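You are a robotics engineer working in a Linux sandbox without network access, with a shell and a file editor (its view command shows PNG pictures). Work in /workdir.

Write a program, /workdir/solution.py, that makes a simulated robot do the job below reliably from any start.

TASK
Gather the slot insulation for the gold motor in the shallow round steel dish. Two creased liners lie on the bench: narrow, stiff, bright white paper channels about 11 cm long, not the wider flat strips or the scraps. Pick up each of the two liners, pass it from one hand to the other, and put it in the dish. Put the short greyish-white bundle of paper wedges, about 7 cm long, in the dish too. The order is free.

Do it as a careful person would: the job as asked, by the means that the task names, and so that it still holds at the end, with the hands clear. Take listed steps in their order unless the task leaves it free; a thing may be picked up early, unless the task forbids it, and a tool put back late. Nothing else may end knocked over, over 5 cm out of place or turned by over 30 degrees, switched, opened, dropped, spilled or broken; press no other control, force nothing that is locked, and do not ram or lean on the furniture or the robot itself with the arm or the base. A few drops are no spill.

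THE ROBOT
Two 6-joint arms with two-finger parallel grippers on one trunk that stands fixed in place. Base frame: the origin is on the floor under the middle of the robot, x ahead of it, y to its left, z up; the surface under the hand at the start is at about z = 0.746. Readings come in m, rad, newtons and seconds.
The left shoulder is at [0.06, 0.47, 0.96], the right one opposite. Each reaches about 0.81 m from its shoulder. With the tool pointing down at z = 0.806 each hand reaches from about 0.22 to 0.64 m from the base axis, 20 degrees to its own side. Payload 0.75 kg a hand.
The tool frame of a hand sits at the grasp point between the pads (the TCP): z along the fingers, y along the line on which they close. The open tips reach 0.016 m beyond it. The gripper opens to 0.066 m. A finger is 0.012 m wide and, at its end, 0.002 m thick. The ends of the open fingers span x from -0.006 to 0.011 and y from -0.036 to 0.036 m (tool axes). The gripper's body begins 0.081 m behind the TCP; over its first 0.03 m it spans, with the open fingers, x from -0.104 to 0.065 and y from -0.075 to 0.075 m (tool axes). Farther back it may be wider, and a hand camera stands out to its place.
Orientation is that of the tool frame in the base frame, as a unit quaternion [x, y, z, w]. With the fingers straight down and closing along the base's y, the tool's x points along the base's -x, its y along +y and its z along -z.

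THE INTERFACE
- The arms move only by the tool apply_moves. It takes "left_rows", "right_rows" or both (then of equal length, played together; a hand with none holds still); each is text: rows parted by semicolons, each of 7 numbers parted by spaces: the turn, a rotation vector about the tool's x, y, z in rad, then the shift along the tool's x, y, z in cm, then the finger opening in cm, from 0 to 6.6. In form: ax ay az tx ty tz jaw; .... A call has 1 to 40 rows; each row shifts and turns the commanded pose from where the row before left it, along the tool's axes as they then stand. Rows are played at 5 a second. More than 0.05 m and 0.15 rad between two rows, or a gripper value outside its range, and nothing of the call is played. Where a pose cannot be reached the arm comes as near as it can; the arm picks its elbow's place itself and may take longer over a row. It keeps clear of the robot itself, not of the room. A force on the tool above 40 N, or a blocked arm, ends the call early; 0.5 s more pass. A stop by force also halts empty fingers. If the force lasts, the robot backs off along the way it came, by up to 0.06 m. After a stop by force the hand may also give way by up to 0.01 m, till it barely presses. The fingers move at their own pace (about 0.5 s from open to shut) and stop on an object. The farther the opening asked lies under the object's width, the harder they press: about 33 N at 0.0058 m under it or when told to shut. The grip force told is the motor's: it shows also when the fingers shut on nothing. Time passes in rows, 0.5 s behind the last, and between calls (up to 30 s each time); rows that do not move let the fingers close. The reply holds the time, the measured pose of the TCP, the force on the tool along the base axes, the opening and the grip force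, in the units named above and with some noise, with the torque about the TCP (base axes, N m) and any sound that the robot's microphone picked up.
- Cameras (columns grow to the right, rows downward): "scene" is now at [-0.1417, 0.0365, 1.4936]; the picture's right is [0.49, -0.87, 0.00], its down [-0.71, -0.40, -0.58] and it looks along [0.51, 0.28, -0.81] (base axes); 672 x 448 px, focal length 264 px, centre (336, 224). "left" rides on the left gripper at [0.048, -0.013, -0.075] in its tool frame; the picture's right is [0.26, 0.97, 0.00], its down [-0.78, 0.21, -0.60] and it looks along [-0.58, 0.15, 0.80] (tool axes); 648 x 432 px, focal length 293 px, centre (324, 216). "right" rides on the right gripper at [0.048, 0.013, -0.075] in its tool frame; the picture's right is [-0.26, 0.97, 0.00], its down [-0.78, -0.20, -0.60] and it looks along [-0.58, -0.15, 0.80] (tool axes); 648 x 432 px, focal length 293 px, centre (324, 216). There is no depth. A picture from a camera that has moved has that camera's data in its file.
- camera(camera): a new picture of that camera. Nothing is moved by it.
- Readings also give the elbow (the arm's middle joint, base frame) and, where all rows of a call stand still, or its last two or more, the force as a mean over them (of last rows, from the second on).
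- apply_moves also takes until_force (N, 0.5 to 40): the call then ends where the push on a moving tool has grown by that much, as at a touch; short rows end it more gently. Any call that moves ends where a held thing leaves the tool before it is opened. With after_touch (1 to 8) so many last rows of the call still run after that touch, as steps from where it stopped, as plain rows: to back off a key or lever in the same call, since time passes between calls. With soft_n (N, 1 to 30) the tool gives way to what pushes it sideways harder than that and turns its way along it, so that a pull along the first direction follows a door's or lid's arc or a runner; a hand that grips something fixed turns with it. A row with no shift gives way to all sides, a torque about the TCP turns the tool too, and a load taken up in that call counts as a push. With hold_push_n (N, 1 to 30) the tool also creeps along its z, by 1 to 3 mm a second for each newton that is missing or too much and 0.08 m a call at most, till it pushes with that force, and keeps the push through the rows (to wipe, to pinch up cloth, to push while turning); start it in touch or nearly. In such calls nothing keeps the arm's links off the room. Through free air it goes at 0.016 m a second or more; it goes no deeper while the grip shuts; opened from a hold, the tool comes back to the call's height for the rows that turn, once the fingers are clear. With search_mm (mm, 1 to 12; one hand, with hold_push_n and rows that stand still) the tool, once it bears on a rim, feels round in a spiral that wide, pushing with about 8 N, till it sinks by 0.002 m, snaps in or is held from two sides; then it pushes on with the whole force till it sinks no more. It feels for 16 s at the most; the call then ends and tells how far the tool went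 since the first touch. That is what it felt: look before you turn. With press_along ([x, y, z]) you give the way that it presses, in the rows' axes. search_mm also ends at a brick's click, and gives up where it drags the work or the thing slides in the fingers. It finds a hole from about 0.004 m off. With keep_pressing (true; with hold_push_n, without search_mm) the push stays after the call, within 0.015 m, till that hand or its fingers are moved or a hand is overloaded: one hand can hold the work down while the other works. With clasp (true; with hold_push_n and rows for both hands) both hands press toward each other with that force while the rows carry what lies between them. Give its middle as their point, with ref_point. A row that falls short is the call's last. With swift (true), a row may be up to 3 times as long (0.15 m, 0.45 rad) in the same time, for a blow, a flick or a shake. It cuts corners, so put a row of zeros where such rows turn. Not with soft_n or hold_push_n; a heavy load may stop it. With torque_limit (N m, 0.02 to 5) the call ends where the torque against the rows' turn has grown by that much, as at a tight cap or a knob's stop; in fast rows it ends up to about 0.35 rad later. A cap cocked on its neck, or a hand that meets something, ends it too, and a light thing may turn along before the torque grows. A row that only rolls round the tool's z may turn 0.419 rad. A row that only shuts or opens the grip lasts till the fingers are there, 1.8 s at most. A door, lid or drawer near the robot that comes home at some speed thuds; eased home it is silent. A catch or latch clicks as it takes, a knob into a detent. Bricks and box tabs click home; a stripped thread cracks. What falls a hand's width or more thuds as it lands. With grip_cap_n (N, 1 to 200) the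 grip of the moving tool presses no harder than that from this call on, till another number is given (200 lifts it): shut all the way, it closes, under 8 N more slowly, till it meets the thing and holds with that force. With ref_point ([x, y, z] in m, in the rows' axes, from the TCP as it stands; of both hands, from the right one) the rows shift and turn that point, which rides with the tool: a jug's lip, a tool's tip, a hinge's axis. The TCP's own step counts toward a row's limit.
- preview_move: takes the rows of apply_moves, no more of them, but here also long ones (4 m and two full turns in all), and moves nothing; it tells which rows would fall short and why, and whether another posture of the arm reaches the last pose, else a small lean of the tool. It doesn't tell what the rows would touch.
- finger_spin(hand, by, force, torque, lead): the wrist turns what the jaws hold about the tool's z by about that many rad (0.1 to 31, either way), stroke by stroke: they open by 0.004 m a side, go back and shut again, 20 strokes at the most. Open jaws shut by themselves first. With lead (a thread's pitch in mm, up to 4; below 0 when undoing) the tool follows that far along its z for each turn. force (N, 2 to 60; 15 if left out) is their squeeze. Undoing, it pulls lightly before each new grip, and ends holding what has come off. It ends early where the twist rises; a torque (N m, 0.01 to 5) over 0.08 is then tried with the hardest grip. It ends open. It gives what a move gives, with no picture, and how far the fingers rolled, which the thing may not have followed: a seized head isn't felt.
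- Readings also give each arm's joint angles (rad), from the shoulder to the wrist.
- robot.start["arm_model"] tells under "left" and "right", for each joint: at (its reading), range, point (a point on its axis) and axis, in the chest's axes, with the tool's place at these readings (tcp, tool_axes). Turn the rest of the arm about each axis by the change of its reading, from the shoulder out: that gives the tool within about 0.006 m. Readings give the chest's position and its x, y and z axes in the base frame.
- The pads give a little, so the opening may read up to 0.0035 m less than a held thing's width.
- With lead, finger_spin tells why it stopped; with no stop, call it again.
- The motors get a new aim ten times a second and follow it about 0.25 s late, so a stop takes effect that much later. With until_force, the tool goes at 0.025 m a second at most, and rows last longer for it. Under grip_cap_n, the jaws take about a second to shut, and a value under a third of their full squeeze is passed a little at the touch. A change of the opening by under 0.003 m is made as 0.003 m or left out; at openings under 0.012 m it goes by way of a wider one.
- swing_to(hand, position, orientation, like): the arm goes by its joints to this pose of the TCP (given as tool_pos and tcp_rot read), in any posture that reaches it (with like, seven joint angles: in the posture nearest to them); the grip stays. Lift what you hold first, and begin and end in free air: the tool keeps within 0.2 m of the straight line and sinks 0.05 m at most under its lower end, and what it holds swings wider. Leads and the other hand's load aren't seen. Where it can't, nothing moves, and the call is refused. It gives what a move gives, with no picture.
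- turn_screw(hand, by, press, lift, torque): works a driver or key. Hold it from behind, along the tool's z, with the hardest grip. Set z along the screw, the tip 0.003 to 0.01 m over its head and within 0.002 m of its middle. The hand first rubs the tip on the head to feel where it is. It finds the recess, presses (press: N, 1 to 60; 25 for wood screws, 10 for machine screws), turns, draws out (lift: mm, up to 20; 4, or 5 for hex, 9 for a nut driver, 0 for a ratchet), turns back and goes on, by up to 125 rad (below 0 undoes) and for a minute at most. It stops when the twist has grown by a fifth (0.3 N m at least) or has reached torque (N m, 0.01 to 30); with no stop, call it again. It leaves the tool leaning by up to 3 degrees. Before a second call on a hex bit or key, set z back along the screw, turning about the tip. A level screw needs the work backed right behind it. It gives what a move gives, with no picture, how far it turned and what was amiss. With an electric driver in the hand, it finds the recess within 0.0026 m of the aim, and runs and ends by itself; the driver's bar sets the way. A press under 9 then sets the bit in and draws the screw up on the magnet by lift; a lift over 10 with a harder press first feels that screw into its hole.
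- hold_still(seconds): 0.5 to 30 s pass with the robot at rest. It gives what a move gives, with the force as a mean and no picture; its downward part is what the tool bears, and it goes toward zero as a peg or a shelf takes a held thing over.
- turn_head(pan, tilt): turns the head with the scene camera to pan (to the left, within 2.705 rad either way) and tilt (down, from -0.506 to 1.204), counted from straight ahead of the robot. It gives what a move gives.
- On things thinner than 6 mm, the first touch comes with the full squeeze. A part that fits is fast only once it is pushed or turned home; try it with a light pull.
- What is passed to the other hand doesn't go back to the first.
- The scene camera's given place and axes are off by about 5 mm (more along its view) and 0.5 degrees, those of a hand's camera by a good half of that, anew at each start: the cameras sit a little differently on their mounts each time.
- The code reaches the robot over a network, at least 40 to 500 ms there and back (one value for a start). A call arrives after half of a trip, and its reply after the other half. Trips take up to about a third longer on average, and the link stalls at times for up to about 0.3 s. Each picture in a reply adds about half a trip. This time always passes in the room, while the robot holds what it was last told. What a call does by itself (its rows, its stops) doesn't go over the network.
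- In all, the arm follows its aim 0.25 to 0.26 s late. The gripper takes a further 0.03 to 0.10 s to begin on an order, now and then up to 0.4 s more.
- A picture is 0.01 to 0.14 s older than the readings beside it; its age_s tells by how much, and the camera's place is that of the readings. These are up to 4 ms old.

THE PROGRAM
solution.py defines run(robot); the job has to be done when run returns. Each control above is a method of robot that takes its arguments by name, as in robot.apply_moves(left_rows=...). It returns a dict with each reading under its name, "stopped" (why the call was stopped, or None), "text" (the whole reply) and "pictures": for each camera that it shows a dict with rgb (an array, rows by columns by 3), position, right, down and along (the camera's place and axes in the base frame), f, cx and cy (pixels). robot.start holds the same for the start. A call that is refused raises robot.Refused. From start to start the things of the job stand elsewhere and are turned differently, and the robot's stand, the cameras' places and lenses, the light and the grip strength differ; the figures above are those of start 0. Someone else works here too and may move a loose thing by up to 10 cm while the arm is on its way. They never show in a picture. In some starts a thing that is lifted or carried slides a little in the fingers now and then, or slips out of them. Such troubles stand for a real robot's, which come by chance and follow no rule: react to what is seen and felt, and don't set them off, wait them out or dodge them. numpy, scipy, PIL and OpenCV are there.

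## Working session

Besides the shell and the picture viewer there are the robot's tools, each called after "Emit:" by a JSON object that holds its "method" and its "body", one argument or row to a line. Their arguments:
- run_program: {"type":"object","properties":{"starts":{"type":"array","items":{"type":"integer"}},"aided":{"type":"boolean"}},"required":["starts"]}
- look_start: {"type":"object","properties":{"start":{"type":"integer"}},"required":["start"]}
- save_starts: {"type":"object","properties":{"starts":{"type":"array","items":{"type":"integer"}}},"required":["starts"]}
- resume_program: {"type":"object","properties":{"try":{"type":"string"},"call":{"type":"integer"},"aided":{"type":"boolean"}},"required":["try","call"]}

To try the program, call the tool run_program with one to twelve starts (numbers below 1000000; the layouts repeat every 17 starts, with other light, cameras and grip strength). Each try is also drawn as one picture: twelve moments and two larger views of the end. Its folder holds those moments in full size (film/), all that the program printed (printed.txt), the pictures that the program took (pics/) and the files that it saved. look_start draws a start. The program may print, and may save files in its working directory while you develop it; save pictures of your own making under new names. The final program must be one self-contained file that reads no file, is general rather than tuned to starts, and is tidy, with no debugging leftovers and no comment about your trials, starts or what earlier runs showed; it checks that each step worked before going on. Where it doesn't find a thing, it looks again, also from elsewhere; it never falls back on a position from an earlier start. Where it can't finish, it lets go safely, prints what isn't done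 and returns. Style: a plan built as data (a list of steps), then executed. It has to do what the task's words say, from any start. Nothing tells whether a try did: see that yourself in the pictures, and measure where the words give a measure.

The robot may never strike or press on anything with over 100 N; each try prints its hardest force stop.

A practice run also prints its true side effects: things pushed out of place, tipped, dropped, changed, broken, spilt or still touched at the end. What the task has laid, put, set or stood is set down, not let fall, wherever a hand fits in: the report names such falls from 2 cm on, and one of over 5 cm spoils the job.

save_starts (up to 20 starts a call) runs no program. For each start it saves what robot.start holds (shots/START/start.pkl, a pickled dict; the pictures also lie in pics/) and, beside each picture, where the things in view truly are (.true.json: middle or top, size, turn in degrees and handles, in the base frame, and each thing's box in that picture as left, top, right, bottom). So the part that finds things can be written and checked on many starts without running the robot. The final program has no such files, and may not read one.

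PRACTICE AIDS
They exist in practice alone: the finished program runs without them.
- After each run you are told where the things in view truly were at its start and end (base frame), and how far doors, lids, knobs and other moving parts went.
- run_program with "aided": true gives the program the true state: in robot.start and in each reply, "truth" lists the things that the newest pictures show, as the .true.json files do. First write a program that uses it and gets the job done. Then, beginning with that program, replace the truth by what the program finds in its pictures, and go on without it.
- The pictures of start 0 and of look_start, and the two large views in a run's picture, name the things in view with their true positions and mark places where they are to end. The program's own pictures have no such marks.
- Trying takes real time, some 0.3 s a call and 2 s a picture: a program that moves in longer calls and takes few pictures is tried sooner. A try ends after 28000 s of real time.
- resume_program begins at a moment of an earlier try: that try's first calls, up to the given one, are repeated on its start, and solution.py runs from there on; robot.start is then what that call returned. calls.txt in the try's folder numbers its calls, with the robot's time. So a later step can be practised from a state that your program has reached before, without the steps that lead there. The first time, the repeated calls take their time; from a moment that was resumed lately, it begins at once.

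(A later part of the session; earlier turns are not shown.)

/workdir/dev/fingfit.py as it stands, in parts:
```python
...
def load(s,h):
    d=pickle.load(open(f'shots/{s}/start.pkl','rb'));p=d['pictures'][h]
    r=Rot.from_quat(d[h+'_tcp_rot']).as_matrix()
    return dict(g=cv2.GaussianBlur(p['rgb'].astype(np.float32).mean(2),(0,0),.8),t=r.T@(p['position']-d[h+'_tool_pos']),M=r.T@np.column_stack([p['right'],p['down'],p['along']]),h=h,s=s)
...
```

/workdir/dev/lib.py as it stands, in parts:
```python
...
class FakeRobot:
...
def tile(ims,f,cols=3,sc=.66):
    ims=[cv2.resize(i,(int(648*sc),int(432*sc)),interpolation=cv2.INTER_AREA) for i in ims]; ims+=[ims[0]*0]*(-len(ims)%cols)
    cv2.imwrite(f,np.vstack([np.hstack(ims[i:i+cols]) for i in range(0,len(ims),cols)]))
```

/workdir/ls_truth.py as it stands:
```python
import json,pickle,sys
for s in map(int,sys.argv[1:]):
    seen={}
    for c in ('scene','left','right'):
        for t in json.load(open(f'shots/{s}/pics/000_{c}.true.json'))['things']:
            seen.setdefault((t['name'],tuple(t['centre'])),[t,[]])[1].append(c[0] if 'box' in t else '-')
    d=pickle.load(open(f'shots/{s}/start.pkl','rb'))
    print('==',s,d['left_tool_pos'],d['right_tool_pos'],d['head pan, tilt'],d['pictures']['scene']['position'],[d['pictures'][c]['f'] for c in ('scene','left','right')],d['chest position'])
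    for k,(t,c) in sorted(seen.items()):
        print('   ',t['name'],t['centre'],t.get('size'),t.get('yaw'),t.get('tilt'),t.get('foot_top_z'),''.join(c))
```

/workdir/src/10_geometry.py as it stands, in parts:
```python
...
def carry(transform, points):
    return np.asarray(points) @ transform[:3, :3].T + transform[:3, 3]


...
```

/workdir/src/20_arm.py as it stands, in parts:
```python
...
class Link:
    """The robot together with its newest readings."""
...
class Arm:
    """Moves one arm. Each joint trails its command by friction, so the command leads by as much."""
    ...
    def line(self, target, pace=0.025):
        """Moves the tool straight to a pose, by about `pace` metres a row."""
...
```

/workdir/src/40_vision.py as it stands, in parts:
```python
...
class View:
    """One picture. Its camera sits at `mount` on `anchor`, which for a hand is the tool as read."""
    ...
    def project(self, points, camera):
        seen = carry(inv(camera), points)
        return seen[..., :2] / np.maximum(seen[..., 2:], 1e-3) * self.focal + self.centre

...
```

```bash
cd /workdir && cat src/30_shapes.py src/40_vision.py
```

```text
# ---------------------------------------------------------------- shapes

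class Bar:
    """A pale prism, with its length along x and its middle as origin."""

    def __init__(self, name, size, bevel, roughness, whiteness):
        self.name, self.half, self.roughness, self.whiteness = name, np.array(size) / 2, roughness, whiteness
        _, y, z = self.half
        quarter = np.array([(y, z - bevel[1]), (y - bevel[0], z)])
        self.section = np.vstack([quarter, quarter[::-1] * (-1, 1), -quarter, quarter[::-1] * (1, -1)])
        self.points = np.array(list(product(np.linspace(-1, 1, 9), (-1, 0, 1), (-1, 1)))) * self.half

    def outline(self, eye):
        """Points and tangents on the edges that show from `eye`, and the part that each belongs to."""
        edges = np.roll(self.section, -1, axis=0) - self.section
        facing = ((eye[1:] - self.section) * edges[:, ::-1] * (1, -1)).sum(axis=1) > 0
        first = np.argmax(facing & ~np.roll(facing, 1))
        ring = self.section[(first + np.arange(9)) % 8]
        front, back = ring[:facing.sum() + 1], ring[facing.sum():]
        end = self.half[0] if eye[0] > 0 else -self.half[0]
        along = np.linspace(-0.9, 0.9, 16) * end
        parts = [(np.c_[along, np.tile(limb, (16, 1))], np.tile((1.0, 0, 0), (16, 1))) for limb in front[[0, -1]]]
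        for x, chain in [(-end, front), (end, front)] + [(end, back)] * int(abs(eye[0]) > self.half[0]):
            run = np.r_[0, np.cumsum(norm(np.diff(chain, axis=0), axis=1))]
            at = np.linspace(0.25, 0.75, 6) * run[-1]
            points = np.c_[np.full(6, x), np.interp(at, run, chain[:, 0]), np.interp(at, run, chain[:, 1])]
            parts.append((points, np.tile(points[-1] - points[0], (6, 1))))
        points, tangents = map(np.vstack, zip(*parts))
        return points, tangents, np.minimum(np.arange(len(points)) // 16, 2)


class Dish:
    """The dish, with the middle of its floor as origin and z down."""

    name, roughness = "dish", 1.5
    floor_radius, rim_radius, depth, floor_height = 0.066, 0.074, 0.039, 0.003

    def outline(self, eye):
        angles = np.linspace(0, 2 * np.pi, 60, endpoint=False)
        ring = np.c_[np.cos(angles), np.sin(angles), np.zeros(60)]
        tangents = np.cross((0, 0, 1), ring)
        floor = ring * self.floor_radius
        through_rim = floor + (eye - floor) * self.depth / -eye[2]
        shows = norm(through_rim[:, :2], axis=1) < self.rim_radius - 0.007
        points = np.vstack([ring * self.rim_radius - (0, 0, self.depth - 0.001), floor[shows]])
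        return points, np.vstack([tangents, tangents[shows]]), (np.arange(len(points)) >= 60).astype(int)

    def wall_distance(self, points):
        height = np.clip(-points[:, 2], 0, self.depth)
        radius = self.floor_radius + (self.rim_radius - 0.002 - self.floor_radius) * height / self.depth
        return np.hypot(norm(points[:, :2], axis=1) - radius, points[:, 2] + height) - 0.001


LINER = Bar("liner", (0.112, 0.015, 0.0074), bevel=(0.002, 0.0012), roughness=1.0, whiteness=0.98)
BUNDLE = Bar("wedge bundle", (0.068, 0.021, 0.014), bevel=(0.002, 0.003), roughness=2.5, whiteness=0.72)
DISH = Dish()
CAN_RADIUS, CAN_HEIGHT = 0.079, 0.17


def finger_points(opening, heights=(0, 0.01, 0.02, 0.03, 0.04, 0.05, 0.06, 0.08)):
    """Corners of the two fingers' cross-sections at some heights over their tips, in the tool frame."""
    return np.array([[FINGER_TIP + (x, side * (opening / 2 + thick), -h) for h in heights
                      for x in (-0.005 - 0.3 * h, 0.005 + 0.2 * h) for thick in (0, min(0.0025 + 0.48 * h, 0.03))]
                     for side in (-1, 1)])


def finger_edges(opening):
    """Points and tangents on the edges of the two finger tips as their own camera sees them."""
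    points, tangents = [], []
    for side in (-1, 1):
        corners = np.array([(0.0115, 0.0128, -0.006), (0.0071, 0.0033, 0.016), (0.0071, 0.0005, 0.016),
                            (-0.0027, 0.0004, 0.016), (-0.0158, 0.0041, -0.02)])
        corners[:, 1] = side * (corners[:, 1] + opening / 2)
        for a, b in corners[[(0, 1), (2, 3), (3, 4)]]:
            points.append(a + np.linspace(0.15, 0.85, 10)[:, None] * (b - a))
            tangents.append(np.tile((b - a) * side, (10, 1)))
    return np.vstack(points), np.vstack(tangents)


# ---------------------------------------------------------------- seeing

def sample(image, pixels):
    return map_coordinates(image, [pixels[..., 1], pixels[..., 0]], order=1, mode="nearest")


class View:
    """One picture. Its camera sits at `mount` on `anchor`, which for a hand is the tool as read."""

    def __init__(self, picture, arm=None):
        self.rgb = np.asarray(picture["rgb"], np.float32)
        self.focal = picture["f"]
        self.centre = np.array([picture["cx"], picture["cy"]]) - 0.5
        self.anchor, self.mount = camera_pose(picture), np.eye(4)
        self.grey = cv2.GaussianBlur(self.rgb.mean(axis=2), (0, 0), 0.8 if arm else 0.5)
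        hidden = np.zeros(self.grey.shape, np.uint8)
        if arm:
            self.anchor = self.anchor @ inv(arm.mount)
            self.mount = shifted(arm.mount, arm.mount_error)
            self.grey = cv2.morphologyEx(self.grey, cv2.MORPH_CLOSE, disc(2))
            for finger in finger_points(arm.width):
                hull = cv2.convexHull(self.project(finger, self.mount).round().astype(np.int32))
                cv2.fillConvexPoly(hidden, hull, 1)
            hidden = cv2.dilate(hidden, disc(5))
        cv2.rectangle(hidden, (0, 0), hidden.shape[::-1], 1, 5)
        self.shown = 1.0 - hidden.astype(np.float32)

    @property
    def camera(self):
        return self.anchor @ self.mount

    def project(self, points, camera):
        seen = carry(inv(camera), points)
        return seen[..., :2] / np.maximum(seen[..., 2:], 1e-3) * self.focal + self.centre

    def edge_lines(self, points, tangents, camera):
        """Where edge points lie in the picture, and the edges' normals there."""
        pixels = self.project(points, camera)
        along = self.project(points + tangents * 1e-4, camera) - pixels
        return pixels, along[:, ::-1] * (-1, 1) / (norm(along, axis=1, keepdims=True) + 1e-12)

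    def slopes(self, blur):
        smooth = cv2.GaussianBlur(self.grey, (0, 0), blur)
        return np.dstack(np.gradient(smooth)[::-1]) * blur * np.sqrt(2 * np.pi)

    def snap(self, pixels, normals, reach):
        """The best edge within `reach` of each pixel that brightens along the normal, and how steep it is."""
        offsets = np.arange(-reach, reach + 0.01, 0.25)
        line = pixels[:, None] + offsets[:, None] * normals[:, None]
        rise = sample(self.grey, line + normals[:, None]) - sample(self.grey, line - normals[:, None])
        best = (rise * (1 - 0.3 * (offsets / max(reach, 6)) ** 2)).argmax(axis=1)
        rows = np.arange(len(pixels))
        return line[rows, best], rise[rows, best] * (np.abs(offsets[best]) < reach - 0.1)


def disc(radius):
    return cv2.getStructuringElement(cv2.MORPH_ELLIPSE, (2 * radius + 1,) * 2)


def slide(slopes, pixels, normals, parts, reach):
    """Slides an outline over a picture's slopes. Gives the shifts and how well all parts match at each."""
    reach = int(reach) // 2 * 2 + 2
    height, width = slopes.shape[:2]
    padded = np.pad(slopes, ((2 * reach + 1,) * 2, (2 * reach + 1,) * 2, (0, 0)))
    corners = np.clip(pixels, -reach - 1, (width + reach, height + reach)).round().astype(int) + reach + 1
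    scores = np.zeros((parts.max() + 1, reach + 1, reach + 1), np.float32)
    for (u, v), normal, part in zip(corners, normals.astype(np.float32), parts):
        rise = padded[v:v + 2 * reach + 1:2, u:u + 2 * reach + 1:2] @ normal
        scores[part] += np.tanh(rise / 50) / np.count_nonzero(parts == part)
    steps = np.arange(-reach, reach + 1, 2)
    return np.dstack(np.meshgrid(steps, steps)).reshape(-1, 2), np.sqrt(scores.clip(0.01)).mean(axis=0).ravel()


def measure_mount(view, arm):
    """How far a hand's camera sits from its given place, from its own finger tips; None if they don't show."""
    points, tangents = finger_edges(arm.width)
    slopes, trials = view.slopes(2.0), []
    for ahead in np.arange(-0.009, 0.0091, 0.003):
        pixels, normals = view.edge_lines(points, tangents, arm.mount @ pose((0, 0, ahead)))
        shifts, scores = slide(slopes, pixels, normals, np.arange(len(points)) // 10, 32)
        trials.append((scores.max(), pixels + shifts[scores.argmax()], normals))
    _, pixels, normals = max(trials, key=lambda trial: trial[0])
    error = np.zeros(3)
    for reach in (5, 3, 2):
        found, rise = view.snap(pixels, normals, reach)

        def misses(offset):
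            off = ((view.project(points, shifted(arm.mount, offset)) - found) * normals).sum(axis=1)
            return np.r_[off[rise > EDGE_RISE], offset / 0.004]

        error = least_squares(misses, error, loss="cauchy", x_scale=0.001).x
        pixels, normals = view.edge_lines(points, tangents, shifted(arm.mount, error))
    fits = (rise > EDGE_RISE) & (np.abs(((pixels - found) * normals).sum(axis=1)) < 1.2)
    return error if fits.reshape(2, -1).mean(axis=1).min() > 0.7 else None


class Match(NamedTuple):
    """Points of a shape, and the edges in a view that they should lie on."""
    view: View
    points: np.ndarray
    pixels: np.ndarray
    normals: np.ndarray


class Track:
    """A resting thing, followed through the views of one camera.

    The state holds the thing's shift and turn from the guess, the turn of the true tool from the
    read one, the thing's stretch in length and girth, and the play of the tool in each view.
    """

    def __init__(self, shape, guess, shift_doubt, turn_doubt, skew_doubt=0.05):
        self.shape, self.guess, self.matches = shape, guess, []
        self.doubt = np.r_[shift_doubt, turn_doubt, [skew_doubt] * 3, np.array([0.01, 0.03]) * shape.roughness]
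        self.state = np.zeros(len(self.doubt))

    def pose_in(self, state):
        return shifted(self.guess @ pose(turn=state[3:6]), state[:3])

    @property
    def pose(self):
        return self.pose_in(self.state)

    @property
    def skew(self):
        return pose(turn=self.state[6:9])

    def eye(self, state, view, index):
        """The camera of a view in the thing's frame."""
        return inv(self.pose_in(state)) @ view.anchor @ pose(state[11 + 3 * index:][:3], state[6:9]) @ view.mount

    def sized(self, state, points):
        return points * (1 + state[[9, 9, 10] if self.shape is DISH else [9, 10, 10]])

    def expect(self, state, view):
        eye = self.eye(state, view, len(self.matches))
        points, tangents, parts = self.shape.outline(eye[:3, 3])
        pixels, normals = view.edge_lines(self.sized(state, points), tangents, eye)
        normals *= np.sign(((pixels.mean(axis=0) - pixels) * normals).sum(axis=1, keepdims=True))
        return Match(view, points, pixels, normals), parts

    def misses(self, state, match, index):
        pixels = match.view.project(self.sized(state, match.points), self.eye(state, match.view, index))
        return ((pixels - match.pixels) * match.normals).sum(axis=1) / self.shape.roughness

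    def solve(self, state, doubt, matches):
        def terms(trial):
            off = np.concatenate([self.misses(trial, match, index) for index, match in enumerate(matches)])
            return np.r_[0.8 * np.sign(off) * np.sqrt(np.log1p(off * off)), trial / doubt]

        return least_squares(terms, state, x_scale=doubt, max_nfev=15, ftol=1e-3).x

    def candidates(self, state, view, reach, swing):
        """The likeliest places of the outline, within `reach` and `swing` of where it is expected."""
        ray = self.pose[:3, 3] - view.camera[:3, 3]
        pixel_reach = min(reach / norm(ray) * view.focal, 150)
        slopes, found = view.slopes(2.0) * view.shown[..., None], []
        for ahead, turn in product(spread(min(reach, 0.025) / norm(ray), 0.035), spread(swing, 0.045)):
            trial = state.copy()
            trial[:3] += ray * ahead
            trial[5] += turn
            match, parts = self.expect(trial, view)
            shifts, scores = slide(slopes, match.pixels, match.normals, parts, pixel_reach)
            scores -= 0.04 * (norm(shifts, axis=1) / pixel_reach) ** 2
            found.append((scores.max(), trial, match._replace(pixels=match.pixels + shifts[scores.argmax()])))
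        return [entry[1:] for entry in sorted(found, key=lambda entry: -entry[0])[:4]]

    def refine(self, state, doubt, match):
        """Draws an outline onto the picture's edges. Gives the share of it that they bear out."""
        view = match.view
        for reach in (6, 4, 3, 2 + self.shape.roughness / 2):
            found, rise = view.snap(match.pixels, match.normals, reach)
            shown = sample(view.shown, match.pixels) > 0.5
            good = shown & (rise > EDGE_RISE)
            if good.sum() < 12:
                return 0.0, state, None
            kept = Match(view, match.points[good], found[good], match.normals[good])
            state = self.solve(state, doubt, self.matches + [kept])
            match = self.expect(state, view)[0]
        off = self.misses(state, kept, len(self.matches))
        borne = np.tanh(rise[good] / (1.5 * EDGE_RISE)) / (1 + (off / 1.5) ** 4)
        return borne.sum() / max(shown.sum(), 24), state, kept

    def add(self, view, reach, swing=0.0):
        """Looks for the thing in one more view; tells whether it is there."""
        state, doubt = np.r_[self.state, 0, 0, 0], np.r_[self.doubt, [TOOL_PLAY] * 3]
        fits = [self.refine(trial, doubt, match) for trial, match in self.candidates(state, view, reach, swing)]
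        support, state, match = max(fits, key=lambda fit: fit[0] - 0.003 * norm(fit[1] / doubt) ** 2)
        self.trace = (view, support, state, doubt, len(self.matches))  #DEV
        if support < LEAST_SUPPORT or np.abs(state / doubt).max() > 4.5:
            return False
        self.state, self.doubt = state, doubt
        self.matches.append(match)
        return True


def spread(reach, step):
    """Values from -reach to reach, no more than `step` apart."""
    return np.linspace(-reach, reach, 2 * int(np.ceil(reach / step)) + 1)


class Patch(NamedTuple):
    """A pale patch on the bench, as seen from above."""
    centre: np.ndarray
    yaw: float
    length: float
    width: float
    whiteness: float
    tint: float
    cut_end: int


def pale_patches(view, height):
    """The patches in the plane at `height` that stand out pale from the bench around them."""
    cell = 0.0015
    x, y = np.meshgrid(np.arange(0.12, 0.82, cell), np.arange(-0.7, 0.7, cell))
    plane = np.dstack([x, y, np.full_like(x, height)])
    eye = view.camera[:3, 3]
    pixels = view.project(plane, view.camera).clip(-9999, 9999).astype(np.float32)
    rgb = cv2.GaussianBlur(cv2.remap(view.rgb, pixels, None, cv2.INTER_LINEAR), (0, 0), 0.9)
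    shown = cv2.remap(view.shown, pixels, None, cv2.INTER_LINEAR) > 0.5
    shown &= x + (eye[0] - x) * (PLATE_TOP - height) / (eye[2] - height) > PLATE_FRONT + 0.01
    if not shown.any():
        return []
    grey = rgb.mean(axis=2) * shown
    white, patches = np.percentile(view.grey, 99.8), []
    for threshold in white * np.arange(0.3, 0.95, 0.035):
        _, labels, boxes, _ = cv2.connectedComponentsWithStats((grey > threshold).astype(np.uint8))
        areas = boxes[:, 4] * cell ** 2
        for label in np.flatnonzero((areas > 0.0003) & (areas < 0.022)):
            left, top, wide, tall, _ = boxes[label]
            box = np.s_[max(top - 8, 0):top + tall + 8, max(left - 8, 0):left + wide + 8]
            mask = (labels[box] == label).astype(np.uint8)
            inside, border = mask > 0, cv2.dilate(mask, disc(3)) > 0
            around = (cv2.dilate(mask, disc(7)) > 0) & ~border & shown[box]
            if around.sum() < 20:
                continue
            level, ground = np.percentile(grey[box][inside], 70), np.median(grey[box][around])
            halfway = abs((threshold - ground) / max(level - ground, 1) - 0.5)
            if halfway > 0.25 or level < 1.25 * ground:
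                continue
            spots = plane[box][inside]
            centre = spots.mean(axis=0)
            variances, axes = np.linalg.eigh(np.cov(spots[:, :2].T))
            width, length = np.sqrt(12 * variances.clip(1e-9))
            if areas[label] < 0.8 * width * length:
                continue
            colour = rgb[box][inside].mean(axis=0) / (rgb[box][around].mean(axis=0) + 1)
            cut = plane[box][border & ~shown[box]]
            cut_end = int(np.sign((cut.mean(axis=0) - centre)[:2] @ axes[:, 1])) if len(cut) else 0
            patches.append((halfway, Patch(centre, np.arctan2(axes[1, 1], axes[0, 1]), length, width,
                                           level / white, np.ptp(colour) / colour.mean(), cut_end)))
    distinct = []
    for _, patch in sorted(patches, key=lambda entry: entry[0]):
        if all(norm(patch.centre - other.centre) > 0.012 or patch.width > 2 * other.width for other in distinct):
            distinct.append(patch)
    return distinct


def bars_among(patches, shape):
    """Poses of the patches that look like a shape, the likeliest first."""
    found = []
    length, width = 2 * shape.half[:2]
    for patch in patches:
        missing = max(length - patch.length, 0) if patch.cut_end else 0
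        odd = [(patch.length + missing - length - 0.002) / 0.006, (patch.width - width - 0.001) / 0.003,
               patch.tint / 0.07, missing / length / 0.25, (patch.whiteness - shape.whiteness) / 0.08]
        if norm(odd) < 3.8:
            found.append((norm(odd), lying(patch.centre, patch.yaw) @ pose((patch.cut_end * missing / 2, 0, 0))))
    return [place for _, place in sorted(found, key=lambda entry: entry[0])]


def dish_among(patches, view, bench):
    """The pose of the dish, from a round pale patch with a rim around it; None if there is none."""
    for patch in sorted(patches, key=lambda patch: abs(patch.length - 0.115) + abs(patch.width - 0.1)):
        if 0.07 < patch.length < 0.16 and patch.width > 0.5 * patch.length and patch.tint < 0.25:
            guess = lying((*patch.centre[:2], bench + DISH.floor_height), 0)
            track = Track(DISH, guess, (0.03, 0.03, 0.004), (0.02, 0.02, 0.001), skew_doubt=0.002)
            if track.add(view, 0.04):
                return track.pose
    return None


def find_can(view, bench):
    """Where the tall can stands, from its dark mouth over a brown wall; None if it doesn't show."""
    grid = np.array(list(product(np.arange(0.2, 0.9, 0.008), np.arange(-0.75, 0.75, 0.008), [bench])))
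    toward = view.camera[:3, 3] - grid
    facing = np.arctan2(toward[:, 1], toward[:, 0])[:, None]

    def ring(image, radius, height, span):
        angles = facing + np.linspace(-span, span, 16)
        points = grid[:, None] + np.dstack([radius * np.cos(angles), radius * np.sin(angles), height + 0 * angles])
        return sample(image, view.project(points, view.camera))

    logs = np.log(cv2.GaussianBlur(view.rgb, (0, 0), 1.0) + 8)
    light, warmth = logs.mean(axis=2), logs[..., 0] - logs[..., 2]
    warmth = (warmth - np.median(warmth)).clip(-0.1, 0.25)
    dark = (np.median(light) - light).clip(-0.3, 0.7)
    mouth = sum(ring(dark, share * CAN_RADIUS, CAN_HEIGHT, 3).mean(axis=1) for share in (0.4, 0.8)) / 2
    wall = sum(ring(2 * warmth + dark.clip(None, 0.2), CAN_RADIUS, height, 1.2).mean(axis=1)
               for height in (0.02, 0.08, 0.14)) / 3
    behind = ring(dark, -1.2 * CAN_RADIUS, CAN_HEIGHT, 1.6).mean(axis=1)
    score = mouth + wall - 0.5 * behind.clip(0)
    find_can.score = score.max()  #DEV
    return grid[score.argmax()] if score.max() > 0.6 else None
```

```bash
cd /workdir && cat dev/lib.py dev/logwrap.py dev/t_survey.py dev/t_track.py dev/mont.py; cat solution.py | tail -120
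```

```text
import glob,pickle,json,sys,time
exec(''.join(open(f).read() for f in sorted(glob.glob('/workdir/src/*.py'))))
np.set_printoptions(precision=1,suppress=True,linewidth=200)
class FakeRobot:
    Refused=RuntimeError
    def __init__(s,start): s.start=start
def overlay(tr,text=''):
    view,support,state,doubt,n=tr.trace
    im=view.rgb[...,::-1].astype(np.uint8).copy(); im[...,0]=np.where(view.shown<.5,np.minimum(im[...,0].astype(int)+50,255),im[...,0])
    ms=tr.matches;tr.matches=ms[:n];m,_=tr.expect(state,view);tr.matches=ms
    for u in m.pixels.clip(-999,999): cv2.circle(im,tuple((u*16).round().astype(int)),14,(0,0,255),-1,cv2.LINE_AA,4)
    cv2.putText(im,f'{text} {support:.2f}',(5,im.shape[0]-8),0,.6,(0,255,255),1); return im
def tile(ims,f,cols=3,sc=.66):
    ims=[cv2.resize(i,(int(648*sc),int(432*sc)),interpolation=cv2.INTER_AREA) for i in ims]; ims+=[ims[0]*0]*(-len(ims)%cols)
    cv2.imwrite(f,np.vstack([np.hstack(ims[i:i+cols]) for i in range(0,len(ims),cols)]))


import pickle as _pickle, time as _time
_run = run
class _Logged:
    def __init__(s, robot):
        s._r = robot; s.Refused = robot.Refused; s.start = robot.start; s.log = [('start', {}, robot.start)]
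    def __getattr__(s, name):
        def call(**k):
            try: r = getattr(s._r, name)(**k)
            except s.Refused as e:
                s.log.append((name, k, str(e))); raise
            s.log.append((name, k, r)); return r
        return call
def run(robot):
    r = _Logged(robot)
    try: _run(r)
    finally: _pickle.dump(r.log, open('log.pkl', 'wb'))
from lib import *
items=[(f'shot{s}',pickle.load(open(f'shots/{s}/start.pkl','rb'))['pictures']['scene'],json.load(open(f'shots/{s}/pics/000_scene.true.json'))['things']) for s in range(17)]
for f in sorted(glob.glob('runs/005*/log.pkl')):
    r=pickle.load(open(f,'rb'))[-1][2];items.append((f[5:16],r['pictures']['scene'],r['truth']))
for n,p,tr in items:
    t0=time.time();v=View(p);P=pale_patches(v,.756);o=[n]
    def err(x,name):
        c=[np.array(t['centre'][:2]) for t in tr if name in t['name']]
        return 'none' if x is None else round(min([norm(x[:2]-k) for k in c],default=9)*1e3)
    o+=['L',[err(b[:3,3],'creased') for b in bars_among(P,LINER)],'B',[err(b[:3,3],'bundle') for b in bars_among(P,BUNDLE)]]
    d=dish_among(P,v,.75);o+=['D',err(None if d is None else d[:3,3],'dish'),'C',err(find_can(v,.75),'can'),round(float(find_can.score),2),round(time.time()-t0,1)]
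    o+=[f'({q.length*1e3:.0f} {q.width*1e3:.0f} {q.contrast:.1f} {q.tint:.2f} {q.cut_end})' for q in P if min(err(q.centre,'creased'),err(q.centre,'bundle'))<35]
    print(*o)
for s in range(17):
    st=pickle.load(open(f'shots/{s}/start.pkl','rb'));o=[]
    for h in('left','right'):
        a=Arm(Link(FakeRobot(st)),h);e=measure_mount(View(st['pictures'][h],a),a);o.append(None if e is None else e*1e3)
    print(s,*o,end=' | ')
from lib import *
def views(run,h):
    L=pickle.load(open(f'runs/{run}/log.pkl','rb'));link=Link(FakeRobot(L[0][2]));A={s:Arm(link,s) for s in('left','right')};a=A[h]
    a.mount_error=measure_mount(View(L[0][2]['pictures'][h],a),a)
    for n,k,r in L[1:]:
        link.readings.update(r)
        if n=='camera' and k['camera']==h: yield View(r['pictures'][h],a),A
ims=[]
def rep(t,v,ok,t0):
    rel=inv(v.anchor@t.skew)@t.pose
    print(ok,round(t.trace[1],2),'pos',t.pose[:3,3]*1e3,'turn',np.degrees(t.state[3:6]),'skew',np.degrees(t.state[6:9]),'size%',t.state[9:11]*100,'play',t.state[11:]*1e3,'rel',rel[:3,3]*1e3,round(time.time()-t0,1));ims.append(overlay(t))
t=Track(LINER,lying([.257,-.018,.75],np.radians(85)),(.02,.02,.012),(.03,.025,.1))
for i,(v,A) in enumerate(views('002_start0','left')):
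    t0=time.time()
    if i<4: rep(t,v,t.add(v,.04 if i==0 else .012,.18 if i==0 else .04),t0)
t=None
for i,(v,A) in enumerate(views('004_start0','right')):
    if i%2==0: t=Track(LINER,A['left'].tool@pose((-.033,0,.012)),(.012,)*3,(.07,.06,.07))
    t0=time.time();rep(t,v,t.add(v,.04 if i%2==0 else .012,.18 if i%2==0 else .04),t0)
tile(ims,'pics/v.png',3,.75)
import sys
from PIL import Image,ImageDraw
def mont(fs,out='pics/v.png',cols=2,sc=1):
    w,h=int(672*sc),int(448*sc)
    im=Image.new('RGB',(w*cols,h*((len(fs)+cols-1)//cols)))
    for i,f in enumerate(fs):
        a=Image.open(f).convert('RGB');a=a.resize((int(a.width*sc),int(a.height*sc)),Image.LANCZOS);ImageDraw.Draw(a).text((3,3),'/'.join(f.split('/')[-3:]),fill=(255,255,0));im.paste(a,(w*(i%cols),h*(i//cols)))
    im.save(out)
if __name__=='__main__': mont(sys.argv[3:],cols=int(sys.argv[1]),sc=float(sys.argv[2]))
    def posture(self):
        return self.posture_at(self.tool)

    def posture_at(self, tool):
        """The posture for a pose close by, with the wrist bent the way it is now."""
        postures = self.chain.postures(tool)
        if not postures:
            raise Setback(f"the {self.side} arm is stretched to its end")
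        return postures[int(self.link.readings[f"{self.side}_joint angles"][5] < 0)]

    def play(self, poses, **options):
        """Sends the commanded pose through these poses, one row each where a row allows it."""
        rows, ends, last = [], [], self.command
        for target in poses:
            distance, angle = gap(last, target)
            count, first = int(max(distance / ROW_SHIFT, angle / ROW_TURN)) + 1, last
            for index in range(1, count + 1):
                end = blend(first, target, index / count)
                numbers = [*turn_between(last, end), *(inv(last) @ end)[:3, 3] * 100, self.opening * 100]
                rows.append(" ".join(f"{number:.6f}" for number in numbers))
                ends.append(end)
                last = end
        for first in range(0, len(rows), CALL_ROWS):
            part = slice(first, first + CALL_ROWS)
            reply = self.link.call("apply_moves", **{f"{self.side}_rows": "; ".join(rows[part])}, **options)
            self.command = ends[part][-1]
            distance, angle = gap(self.tool, self.command)
            if reply["stopped"] or distance > 0.04 or angle > 0.15:
                self.command, self.command_known = self.tool, False
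                raise Setback(reply["stopped"] or f"the {self.side} arm fell short")

    def follow(self, postures):
        """Goes through these postures and learns how far each joint trailed."""
        begin = self.posture
        lead = self.posture_at(self.command) - begin
        lead = np.clip(lead, -4 * FRICTION_LEAD, 4 * FRICTION_LEAD)
        anchor, way, poses = begin, np.zeros(6), []
        for posture in postures:
            moves = np.abs(posture - anchor) > JOINT_SLACK
            way = np.where(moves, np.sign(posture - anchor), way)
            anchor = np.where(moves, posture, anchor)
            lead = np.select([way > 0, way < 0], [self.lead[1], self.lead[-1]], lead)
            poses.append(self.chain.place(posture + lead)[0])
        self.play(poses + poses[-1:])
        reached = self.posture
        trail = postures[-1] + lead - reached
        for sign, known in self.lead.items():
            telling = (way == sign) & ((np.abs(reached - begin) > 2 * JOINT_SLACK) | (sign * (trail - known) > 0))
            telling &= np.abs(trail) < 4 * FRICTION_LEAD
            known[telling] += 0.8 * (trail - known)[telling]

    def line(self, target, pace=0.025):
        """Moves the tool straight to a pose, by about `pace` metres a row."""
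        begin, postures = self.tool, [self.posture]
        distance, angle = gap(begin, target)
        for share in eased(int(max(distance / pace, angle / 0.08)) + 2):
            postures.append(self.chain.solve(blend(begin, target, share), postures[-1]))
            if postures[-1] is None:
                raise Setback(f"the {self.side} hand does not reach that far")
        self.follow(postures[1:])

    def settle(self, target, tolerance=0.002, pace=0.012):
        """Moves to a pose, and again while the readings show that it is not there."""
        for _ in range(4):
            self.line(target, pace)
            if gap(self.tool, target)[0] < tolerance:
                break

    def swing(self, target, posture):
        """Goes to a pose given outright, after which the commanded pose is known exactly."""
        self.link.call("swing_to", hand=self.side, position=target[:3, 3].tolist(),
                       orientation=Rotation.from_matrix(target[:3, :3]).as_quat().tolist())
        self.command, self.command_known = target, True

    def touch_down(self, deepest):
        """Sinks in small steps till the hand stops following; tells whether it did."""
        height, sunk = self.tool[2, 3], 0.0
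        while sunk < deepest:
            self.play([raised(self.command, -TOUCH_STEP)] * 2)
            sunk += TOUCH_STEP
            behind = sunk - (height - self.tool[2, 3])
            if behind > TOUCH_LAG:
                self.play([raised(self.command, behind - TOUCH_LAG / 2)])
                return True
        return False

    def grip(self, opening):
        self.opening = min(opening, FULL_OPENING)
        self.play([self.command] * 2, grip_cap_n=GRIP_FORCE)


def run(robot):
    np.set_printoptions(precision=1,suppress=True,linewidth=200)
    link=Link(robot)
    for side in ('left','right'):
        a=Arm(link,side); T=lying(a.chain.shoulder+[.27,0,.12],np.pi)
        try: a.swing(T,None)
        except Setback as e: print(e); a.line(T)
        print(side,(a.tool-T)[:3,3]*1e3,(a.posture_at(T)-a.posture)*1e3)
        a.play([a.command]*2)
        print(side,(a.tool-T)[:3,3]*1e3,(a.posture_at(T)-a.posture)*1e3)
    link.call('turn_head',pan=0,tilt=.95); link.picture('scene')


import pickle as _pickle, time as _time
_run = run
class _Logged:
    def __init__(s, robot):
        s._r = robot; s.Refused = robot.Refused; s.start = robot.start; s.log = [('start', {}, robot.start)]
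    def __getattr__(s, name):
        def call(**k):
            try: r = getattr(s._r, name)(**k)
            except s.Refused as e:
                s.log.append((name, k, str(e))); raise
            s.log.append((name, k, r)); return r
        return call
def run(robot):
    r = _Logged(robot)
    try: _run(r)
    finally: _pickle.dump(r.log, open('log.pkl', 'wb'))
```

```bash
cd /workdir && sed -i 's/q.contrast:.1f/q.whiteness:.2f/' dev/t_survey.py && python3 dev/t_survey.py; echo; python3 ls_truth.py 0 2 7
```

```text
shot0 L [4, 3] B [6, 423] D 3 C 8 0.95 0.5 (112 18 0.98 0.01 0) (115 14 0.98 0.02 0) (58 21 0.73 0.02 0)
shot1 L [7, 10] B [3] D 7 C 11 1.18 0.5 (111 17 0.96 0.06 0) (72 22 0.66 0.05 0) (111 16 0.97 0.05 0)
shot2 L [11, 15] B [19, 343] D 11 C 12 1.04 0.5 (115 17 0.93 0.04 0) (72 22 0.66 0.02 0) (118 16 0.94 0.04 0) (35 21 0.73 0.02 0)
shot3 L [3, 6] B [8] D 7 C 181 0.87 0.5 (115 15 0.96 0.03 0) (115 14 0.97 0.05 0) (69 21 0.74 0.03 0)
shot4 L [9, 6] B [9, 216] D 11 C 30 1.02 0.4 (55 15 0.91 0.02 1) (107 10 0.90 0.02 -1) (68 21 0.66 0.03 0)
shot5 L [9, 8] B [17, 307, 265] D 13 C 9000 0.74 0.5 (118 14 0.95 0.03 0) (115 17 0.89 0.02 0) (76 22 0.70 0.01 0)
shot6 L [6, 7] B [3] D 5 C 615 0.82 0.4 (58 21 0.77 0.02 0) (113 16 0.98 0.03 0) (114 14 0.98 0.03 0)
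shot7 L [7, 9] B [4, 136, 274] D 8 C 9 1.14 0.4 (69 18 0.93 0.02 1) (113 16 0.91 0.02 0) (65 20 0.72 0.01 1) (35 18 0.79 0.01 0)
shot8 L [6, 6] B [13, 315, 252] D 11 C 80 0.83 0.4 (115 15 0.95 0.03 0) (116 15 0.96 0.03 0) (63 22 0.73 0.02 0)
shot9 L [5, 2] B [8] D 1 C 284 0.92 0.4 (54 20 0.78 0.04 0) (88 16 0.96 0.04 1) (114 15 0.98 0.05 0)
shot10 L [10, 8] B [8] D 9 C 27 1.03 0.6 (112 15 0.98 0.02 0) (113 15 0.96 0.01 0) (71 21 0.68 0.02 0)
shot11 L [6, 5] B [9, 259] D 8 C 95 0.89 0.5 (116 14 0.94 0.03 0) (117 15 0.99 0.03 0) (60 24 0.74 0.03 0)
shot12 L [5, 5] B [12, 323] D 5 C 11 1.18 0.5 (113 14 1.00 0.04 0) (113 18 0.94 0.02 0) (62 22 0.80 0.03 0)
shot13 L [21, 20] B [29] D 25 C 71 0.88 0.5 (116 15 0.99 0.05 0) (114 14 0.96 0.03 0) (66 22 0.71 0.03 0)
shot14 L [4, 3, 547] B [4] D 422 C 168 0.81 0.5 (88 14 0.94 0.03 1) (114 14 0.94 0.03 0) (65 21 0.69 0.03 0) (27 16 0.78 0.01 0)
shot15 L [8, 6] B [2, 247, 308] D 8 C 593 0.83 0.5 (113 14 0.95 0.02 0) (114 16 0.97 0.02 0) (64 22 0.74 0.02 0)
shot16 L [1, 5] B [4, 308] D 2 C 186 0.89 0.5 (112 18 0.89 0.02 0) (112 14 0.94 0.02 0) (68 20 0.69 0.02 0)
005_start1/ L [4, 7] B [1] D 3 C 4 1.21 0.7 (112 16 0.99 0.08 0) (112 17 0.99 0.09 0) (72 21 0.72 0.05 0)
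005_start15 L [8, 5] B [4, 247, 309] D 7 C 15 1.19 0.5 (113 16 0.96 0.03 0) (113 15 0.96 0.02 0) (71 21 0.67 0.02 0)
005_start2/ L [13, 14] B [15, 339, 272, 317] D 10 C 20 1.23 0.5 (73 22 0.70 0.02 0) (117 17 0.98 0.04 0) (115 17 0.97 0.03 0) (29 21 0.81 0.02 0)
005_start4/ L [7, 10] B [7, 304] D 13 C 21 1.18 0.5 (63 22 0.71 0.02 0) (107 10 0.96 0.03 -1) (55 15 0.96 0.03 1)
005_start5/ L [5, 8] B [14, 328] D 12 C 9000 1.24 0.4 (73 22 0.72 0.01 0) (117 14 0.98 0.03 0) (116 17 0.95 0.02 0)
005_start7/ L [11, 11, 530] B [135, 4, 273] D 11 C 9 1.2 0.4 (115 16 0.94 0.02 0) (53 21 0.69 0.01 0) (69 19 0.90 0.01 1)
0 [-2.5 -0.6  2.5] [-2.3 -1.   2.8] | 1 [-0.8  0.8 -0.6] None | 2 None [-2.7  0.3 -2.6] | 3 [1.3 1.3 2. ] [-0.3  4.4 -0.2] | 4 None [0.2 0.3 0.6] | 5 None [ 0.2  0.8 -0.5] | 6 [-1.1  2.8  1.2] [-2.4  0.   2.8] | 7 [ 4.1 -6.1 -0.3] [ 1.3 -0.3  0.1] | 8 None [0.9 2.8 2.1] | 9 None [-2.5 -2.   7.2] | 10 [-2.  -4.9  2.5] [ 0.6  3.  -4.8] | 11 None [1.7 5.7 1.4] | 12 [-4.6  2.4  1.3] [ 1.3  2.6 -1.2] | 13 [ 2.4 -0.2 -3.3] [-1.5 -0.6 -3.9] | 14 None [0.7 1.4 0.9] | 15 None [ 2.8 -0.1 -1.3] | 16 None [ 1.9 -1.8 -3.1] | 
== 0 [0.3683, 0.1981, 1.0353] [0.2736, -0.0975, 1.0767] [0.51, 0.949] [-0.1417  0.0365  1.4936] [264.2, 293.0, 293.0] [-0.0002, -0.0002, 0.9601]
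    creased slot liner [0.257, -0.018, 0.75] [0.015, 0.112, 0.008] -5.0 0 [0.746, 0.754] s-r
    creased slot liner [0.324, 0.257, 0.75] [0.015, 0.112, 0.008] 155.0 0 [0.746, 0.754] slr
    open varnish can [0.542, -0.217, 0.831] [0.157, 0.156, 0.17] 113.0 0 [0.746, 0.916] s-r
    paper offcut [0.567, 0.005, 0.746] None None None None --r
    paper scrap [0.459, 0.25, 0.747] [0.016, 0.011, 0.002] 93.0 0 [0.746, 0.748] -lr
    paper scrap [0.549, -0.025, 0.747] [0.017, 0.034, 0.002] 93.0 0 [0.746, 0.748] --r
    short wedge bundle [0.392, -0.117, 0.753] [0.021, 0.014, 0.07] 93.0 90 [0.746, 0.76] s-r
    steel parts dish [0.49, 0.094, 0.767] [0.15, 0.146, 0.042] 98.0 0 [0.746, 0.788] slr
== 2 [0.2618, 0.126, 1.0972] [0.3133, -0.1657, 1.0957] [0.188, 1.021] [-0.138   0.0132  1.4884] [292.9, 293.0, 293.0] [-0.0, 0.0001, 0.9601]
    creased slot liner [0.376, -0.127, 0.761] [0.015, 0.112, 0.008] 63.0 0 [0.757, 0.765] slr
    creased slot liner [0.396, 0.18, 0.761] [0.015, 0.112, 0.008] -52.0 0 [0.757, 0.765] slr
    open varnish can [0.621, -0.25, 0.842] [0.157, 0.156, 0.17] 110.0 0 [0.757, 0.927] slr
    short wedge bundle [0.477, -0.143, 0.764] [0.021, 0.014, 0.07] 90.0 90 [0.757, 0.771] s-r
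    steel parts dish [0.577, 0.087, 0.778] [0.15, 0.146, 0.042] 102.0 0 [0.757, 0.799] sl-
== 7 [0.2869, -0.0373, 0.9673] [0.367, -0.4364, 1.0884] [-0.581, 1.089] [-0.1522 -0.036   1.4837] [263.1, 293.0, 293.0] [0.0, -0.0001, 0.96]
    creased slot liner [0.25, -0.297, 0.745] [0.015, 0.112, 0.008] -60.0 0 [0.741, 0.749] sl-
    creased slot liner [0.32, -0.091, 0.745] [0.015, 0.112, 0.008] -97.0 0 [0.741, 0.749] sl-
    flat steel bar [0.252, -0.693, 0.747] [0.024, 0.27, 0.011] 101.0 0 [0.741, 0.752] s--
    open varnish can [0.296, -0.594, 0.827] [0.157, 0.156, 0.17] 68.0 0 [0.741, 0.912] s-r
    paper offcut [0.471, -0.455, 0.742] None None None None --r
    paper scrap [0.438, -0.463, 0.742] [0.017, 0.034, 0.002] 48.0 0 [0.741, 0.743] --r
    red wire offcut [0.44, -0.536, 0.743] [0.079, 0.116, 0.004] 48.0 0 [0.741, 0.745] s-r
    short wedge bundle [0.262, -0.417, 0.748] [0.021, 0.014, 0.07] 48.0 90 [0.741, 0.755] s--
    steel parts dish [0.505, -0.304, 0.762] [0.15, 0.146, 0.042] 118.0 0 [0.741, 0.784] slr
```

```bash
cd /workdir && ls runs/005_start1 runs/005_start1/pics runs/004_start0/pics; python3 dev/mont.py 3 0.75 runs/005_start*/pics/*1_scene.png 2>&1 | tail -1; cat dev/exp4.py | head -80
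```

```text
runs/004_start0/pics:
000_left.json
000_left.png
000_right.json
000_right.png
000_scene.json
000_scene.png
010_left.json
010_left.png
017_right.json
017_right.png
019_right.json
019_right.png
020_scene.json
020_scene.png
027_right.json
027_right.png
029_right.json
029_right.png
030_scene.json
030_scene.png

runs/005_start1:
calls.txt
film
film.png
log.pkl
pics
printed.txt
solution.py

runs/005_start1/pics:
000_left.json
000_left.png
000_right.json
000_right.png
000_scene.json
000_scene.png
007_scene.json
007_scene.png
FileNotFoundError: [Errno 2] No such file or directory: 'runs/005_start*/pics/*1_scene.png'
def run(robot):
    np.set_printoptions(precision=1,suppress=True,linewidth=200)
    link=Link(robot)
    for side in ('left','right'):
        a=Arm(link,side); T=lying(a.chain.shoulder+[.27,0,.12],np.pi)
        try: a.swing(T,None)
        except Setback as e: print(e); a.line(T)
        print(side,(a.tool-T)[:3,3]*1e3,(a.posture_at(T)-a.posture)*1e3)
        a.play([a.command]*2)
        print(side,(a.tool-T)[:3,3]*1e3,(a.posture_at(T)-a.posture)*1e3)
    link.call('turn_head',pan=0,tilt=.95); link.picture('scene')
```

```bash
cd /workdir && python3 dev/mont.py 3 0.75 runs/005_start*/pics/007_scene.png && cp pics/v.png pics/v1.png && python3 dev/mont.py 3 0.75 runs/004_start0/pics/0[123]*.png
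```

```text
(no output)
```

View /workdir/pics/v1.png

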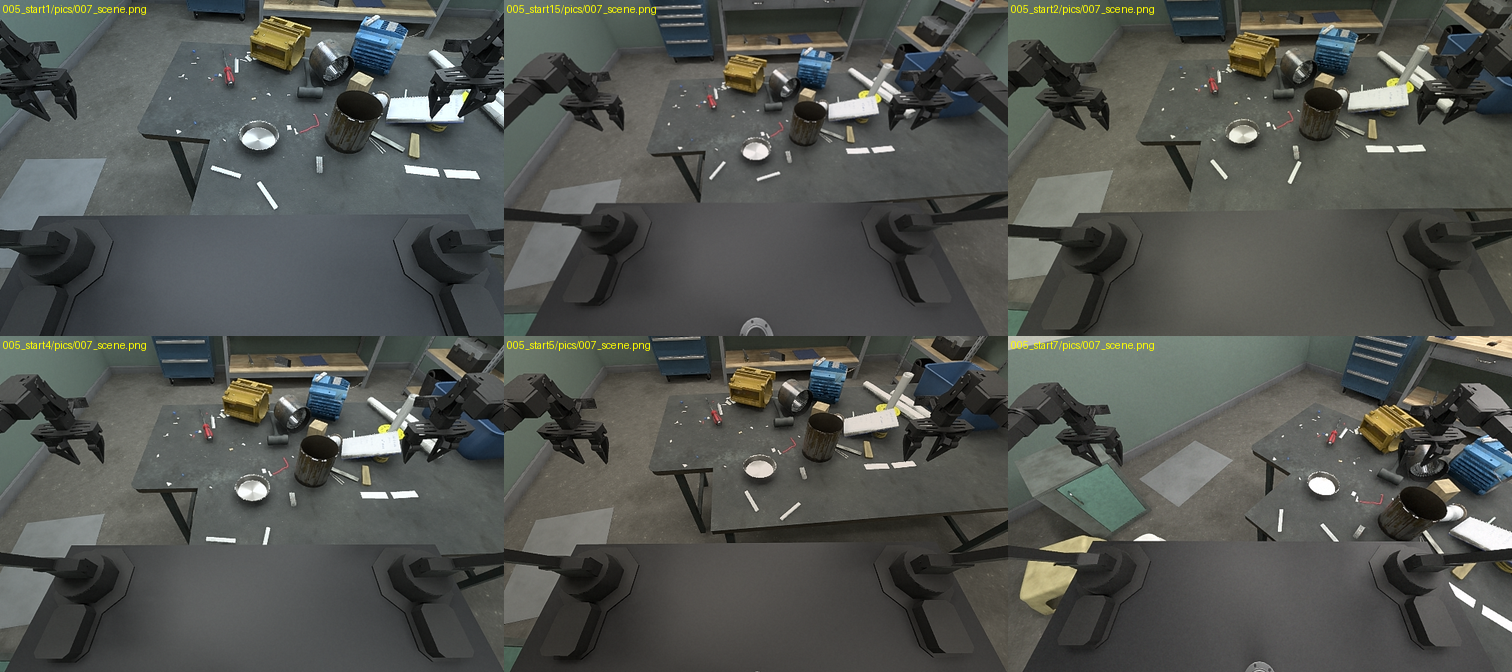

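View /workdir/pics/v.png

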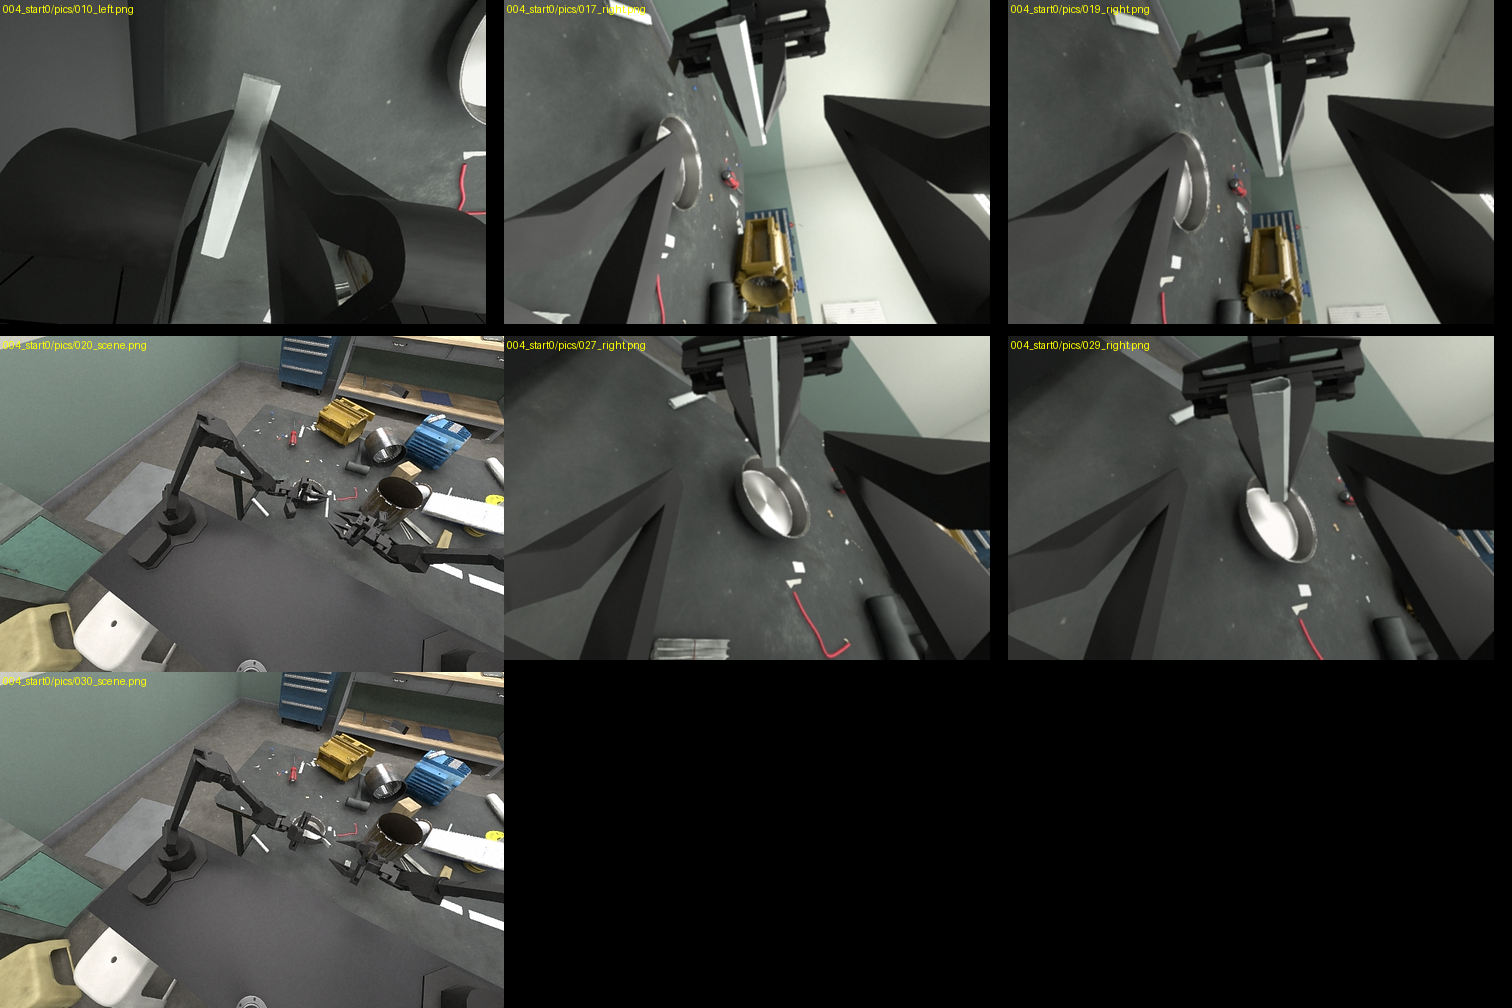

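```bash
cd /workdir && cat > dev/body.py <<'E'
from lib import *
boxes=[((-.035,-.075,-.125),(.035,.075,-.075)),((-.104,-.03,-.15),(.065,.03,-.081))]
ims=[]
for run,hs in (('005_start1','left right'),('004_start0','left right')):
    L=pickle.load(open(f'runs/{run}/log.pkl','rb'));link=Link(FakeRobot(L[0][2]));A={s:Arm(link,s) for s in('left','right')}
    for n,k,r in L:
        if isinstance(r,str): continue
        link.readings.update(r)
        if 'scene' in r['pictures']:
            v=View(r['pictures']['scene'])
            for h in hs.split():
                T=A[h].tool;c=v.project(carry(T,(0,0,-.08)),v.camera);S=3.5
                M=np.array([[S,0,324-S*c[0]],[0,S,216-S*c[1]]])
                im=cv2.warpAffine((255*(v.rgb[...,::-1]/255)**.6).astype(np.uint8),M,(648,432),flags=cv2.INTER_CUBIC)
                for (lo,hi),col in zip(boxes,((0,0,255),(0,255,0))):
                    P=np.array(list(product(*zip(lo,hi))));U=v.project(carry(T,P),v.camera)*S+M[:,2]
                    for i in range(8):
                        for b in(1,2,4):
                            if not i&b: cv2.line(im,tuple(U[i].astype(int)),tuple(U[i|b].astype(int)),col,1)
                ims.append(im)
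tile(ims[:9],'pics/v.png',3,.8)
E
python3 dev/body.py
```

```text
(no output)
```

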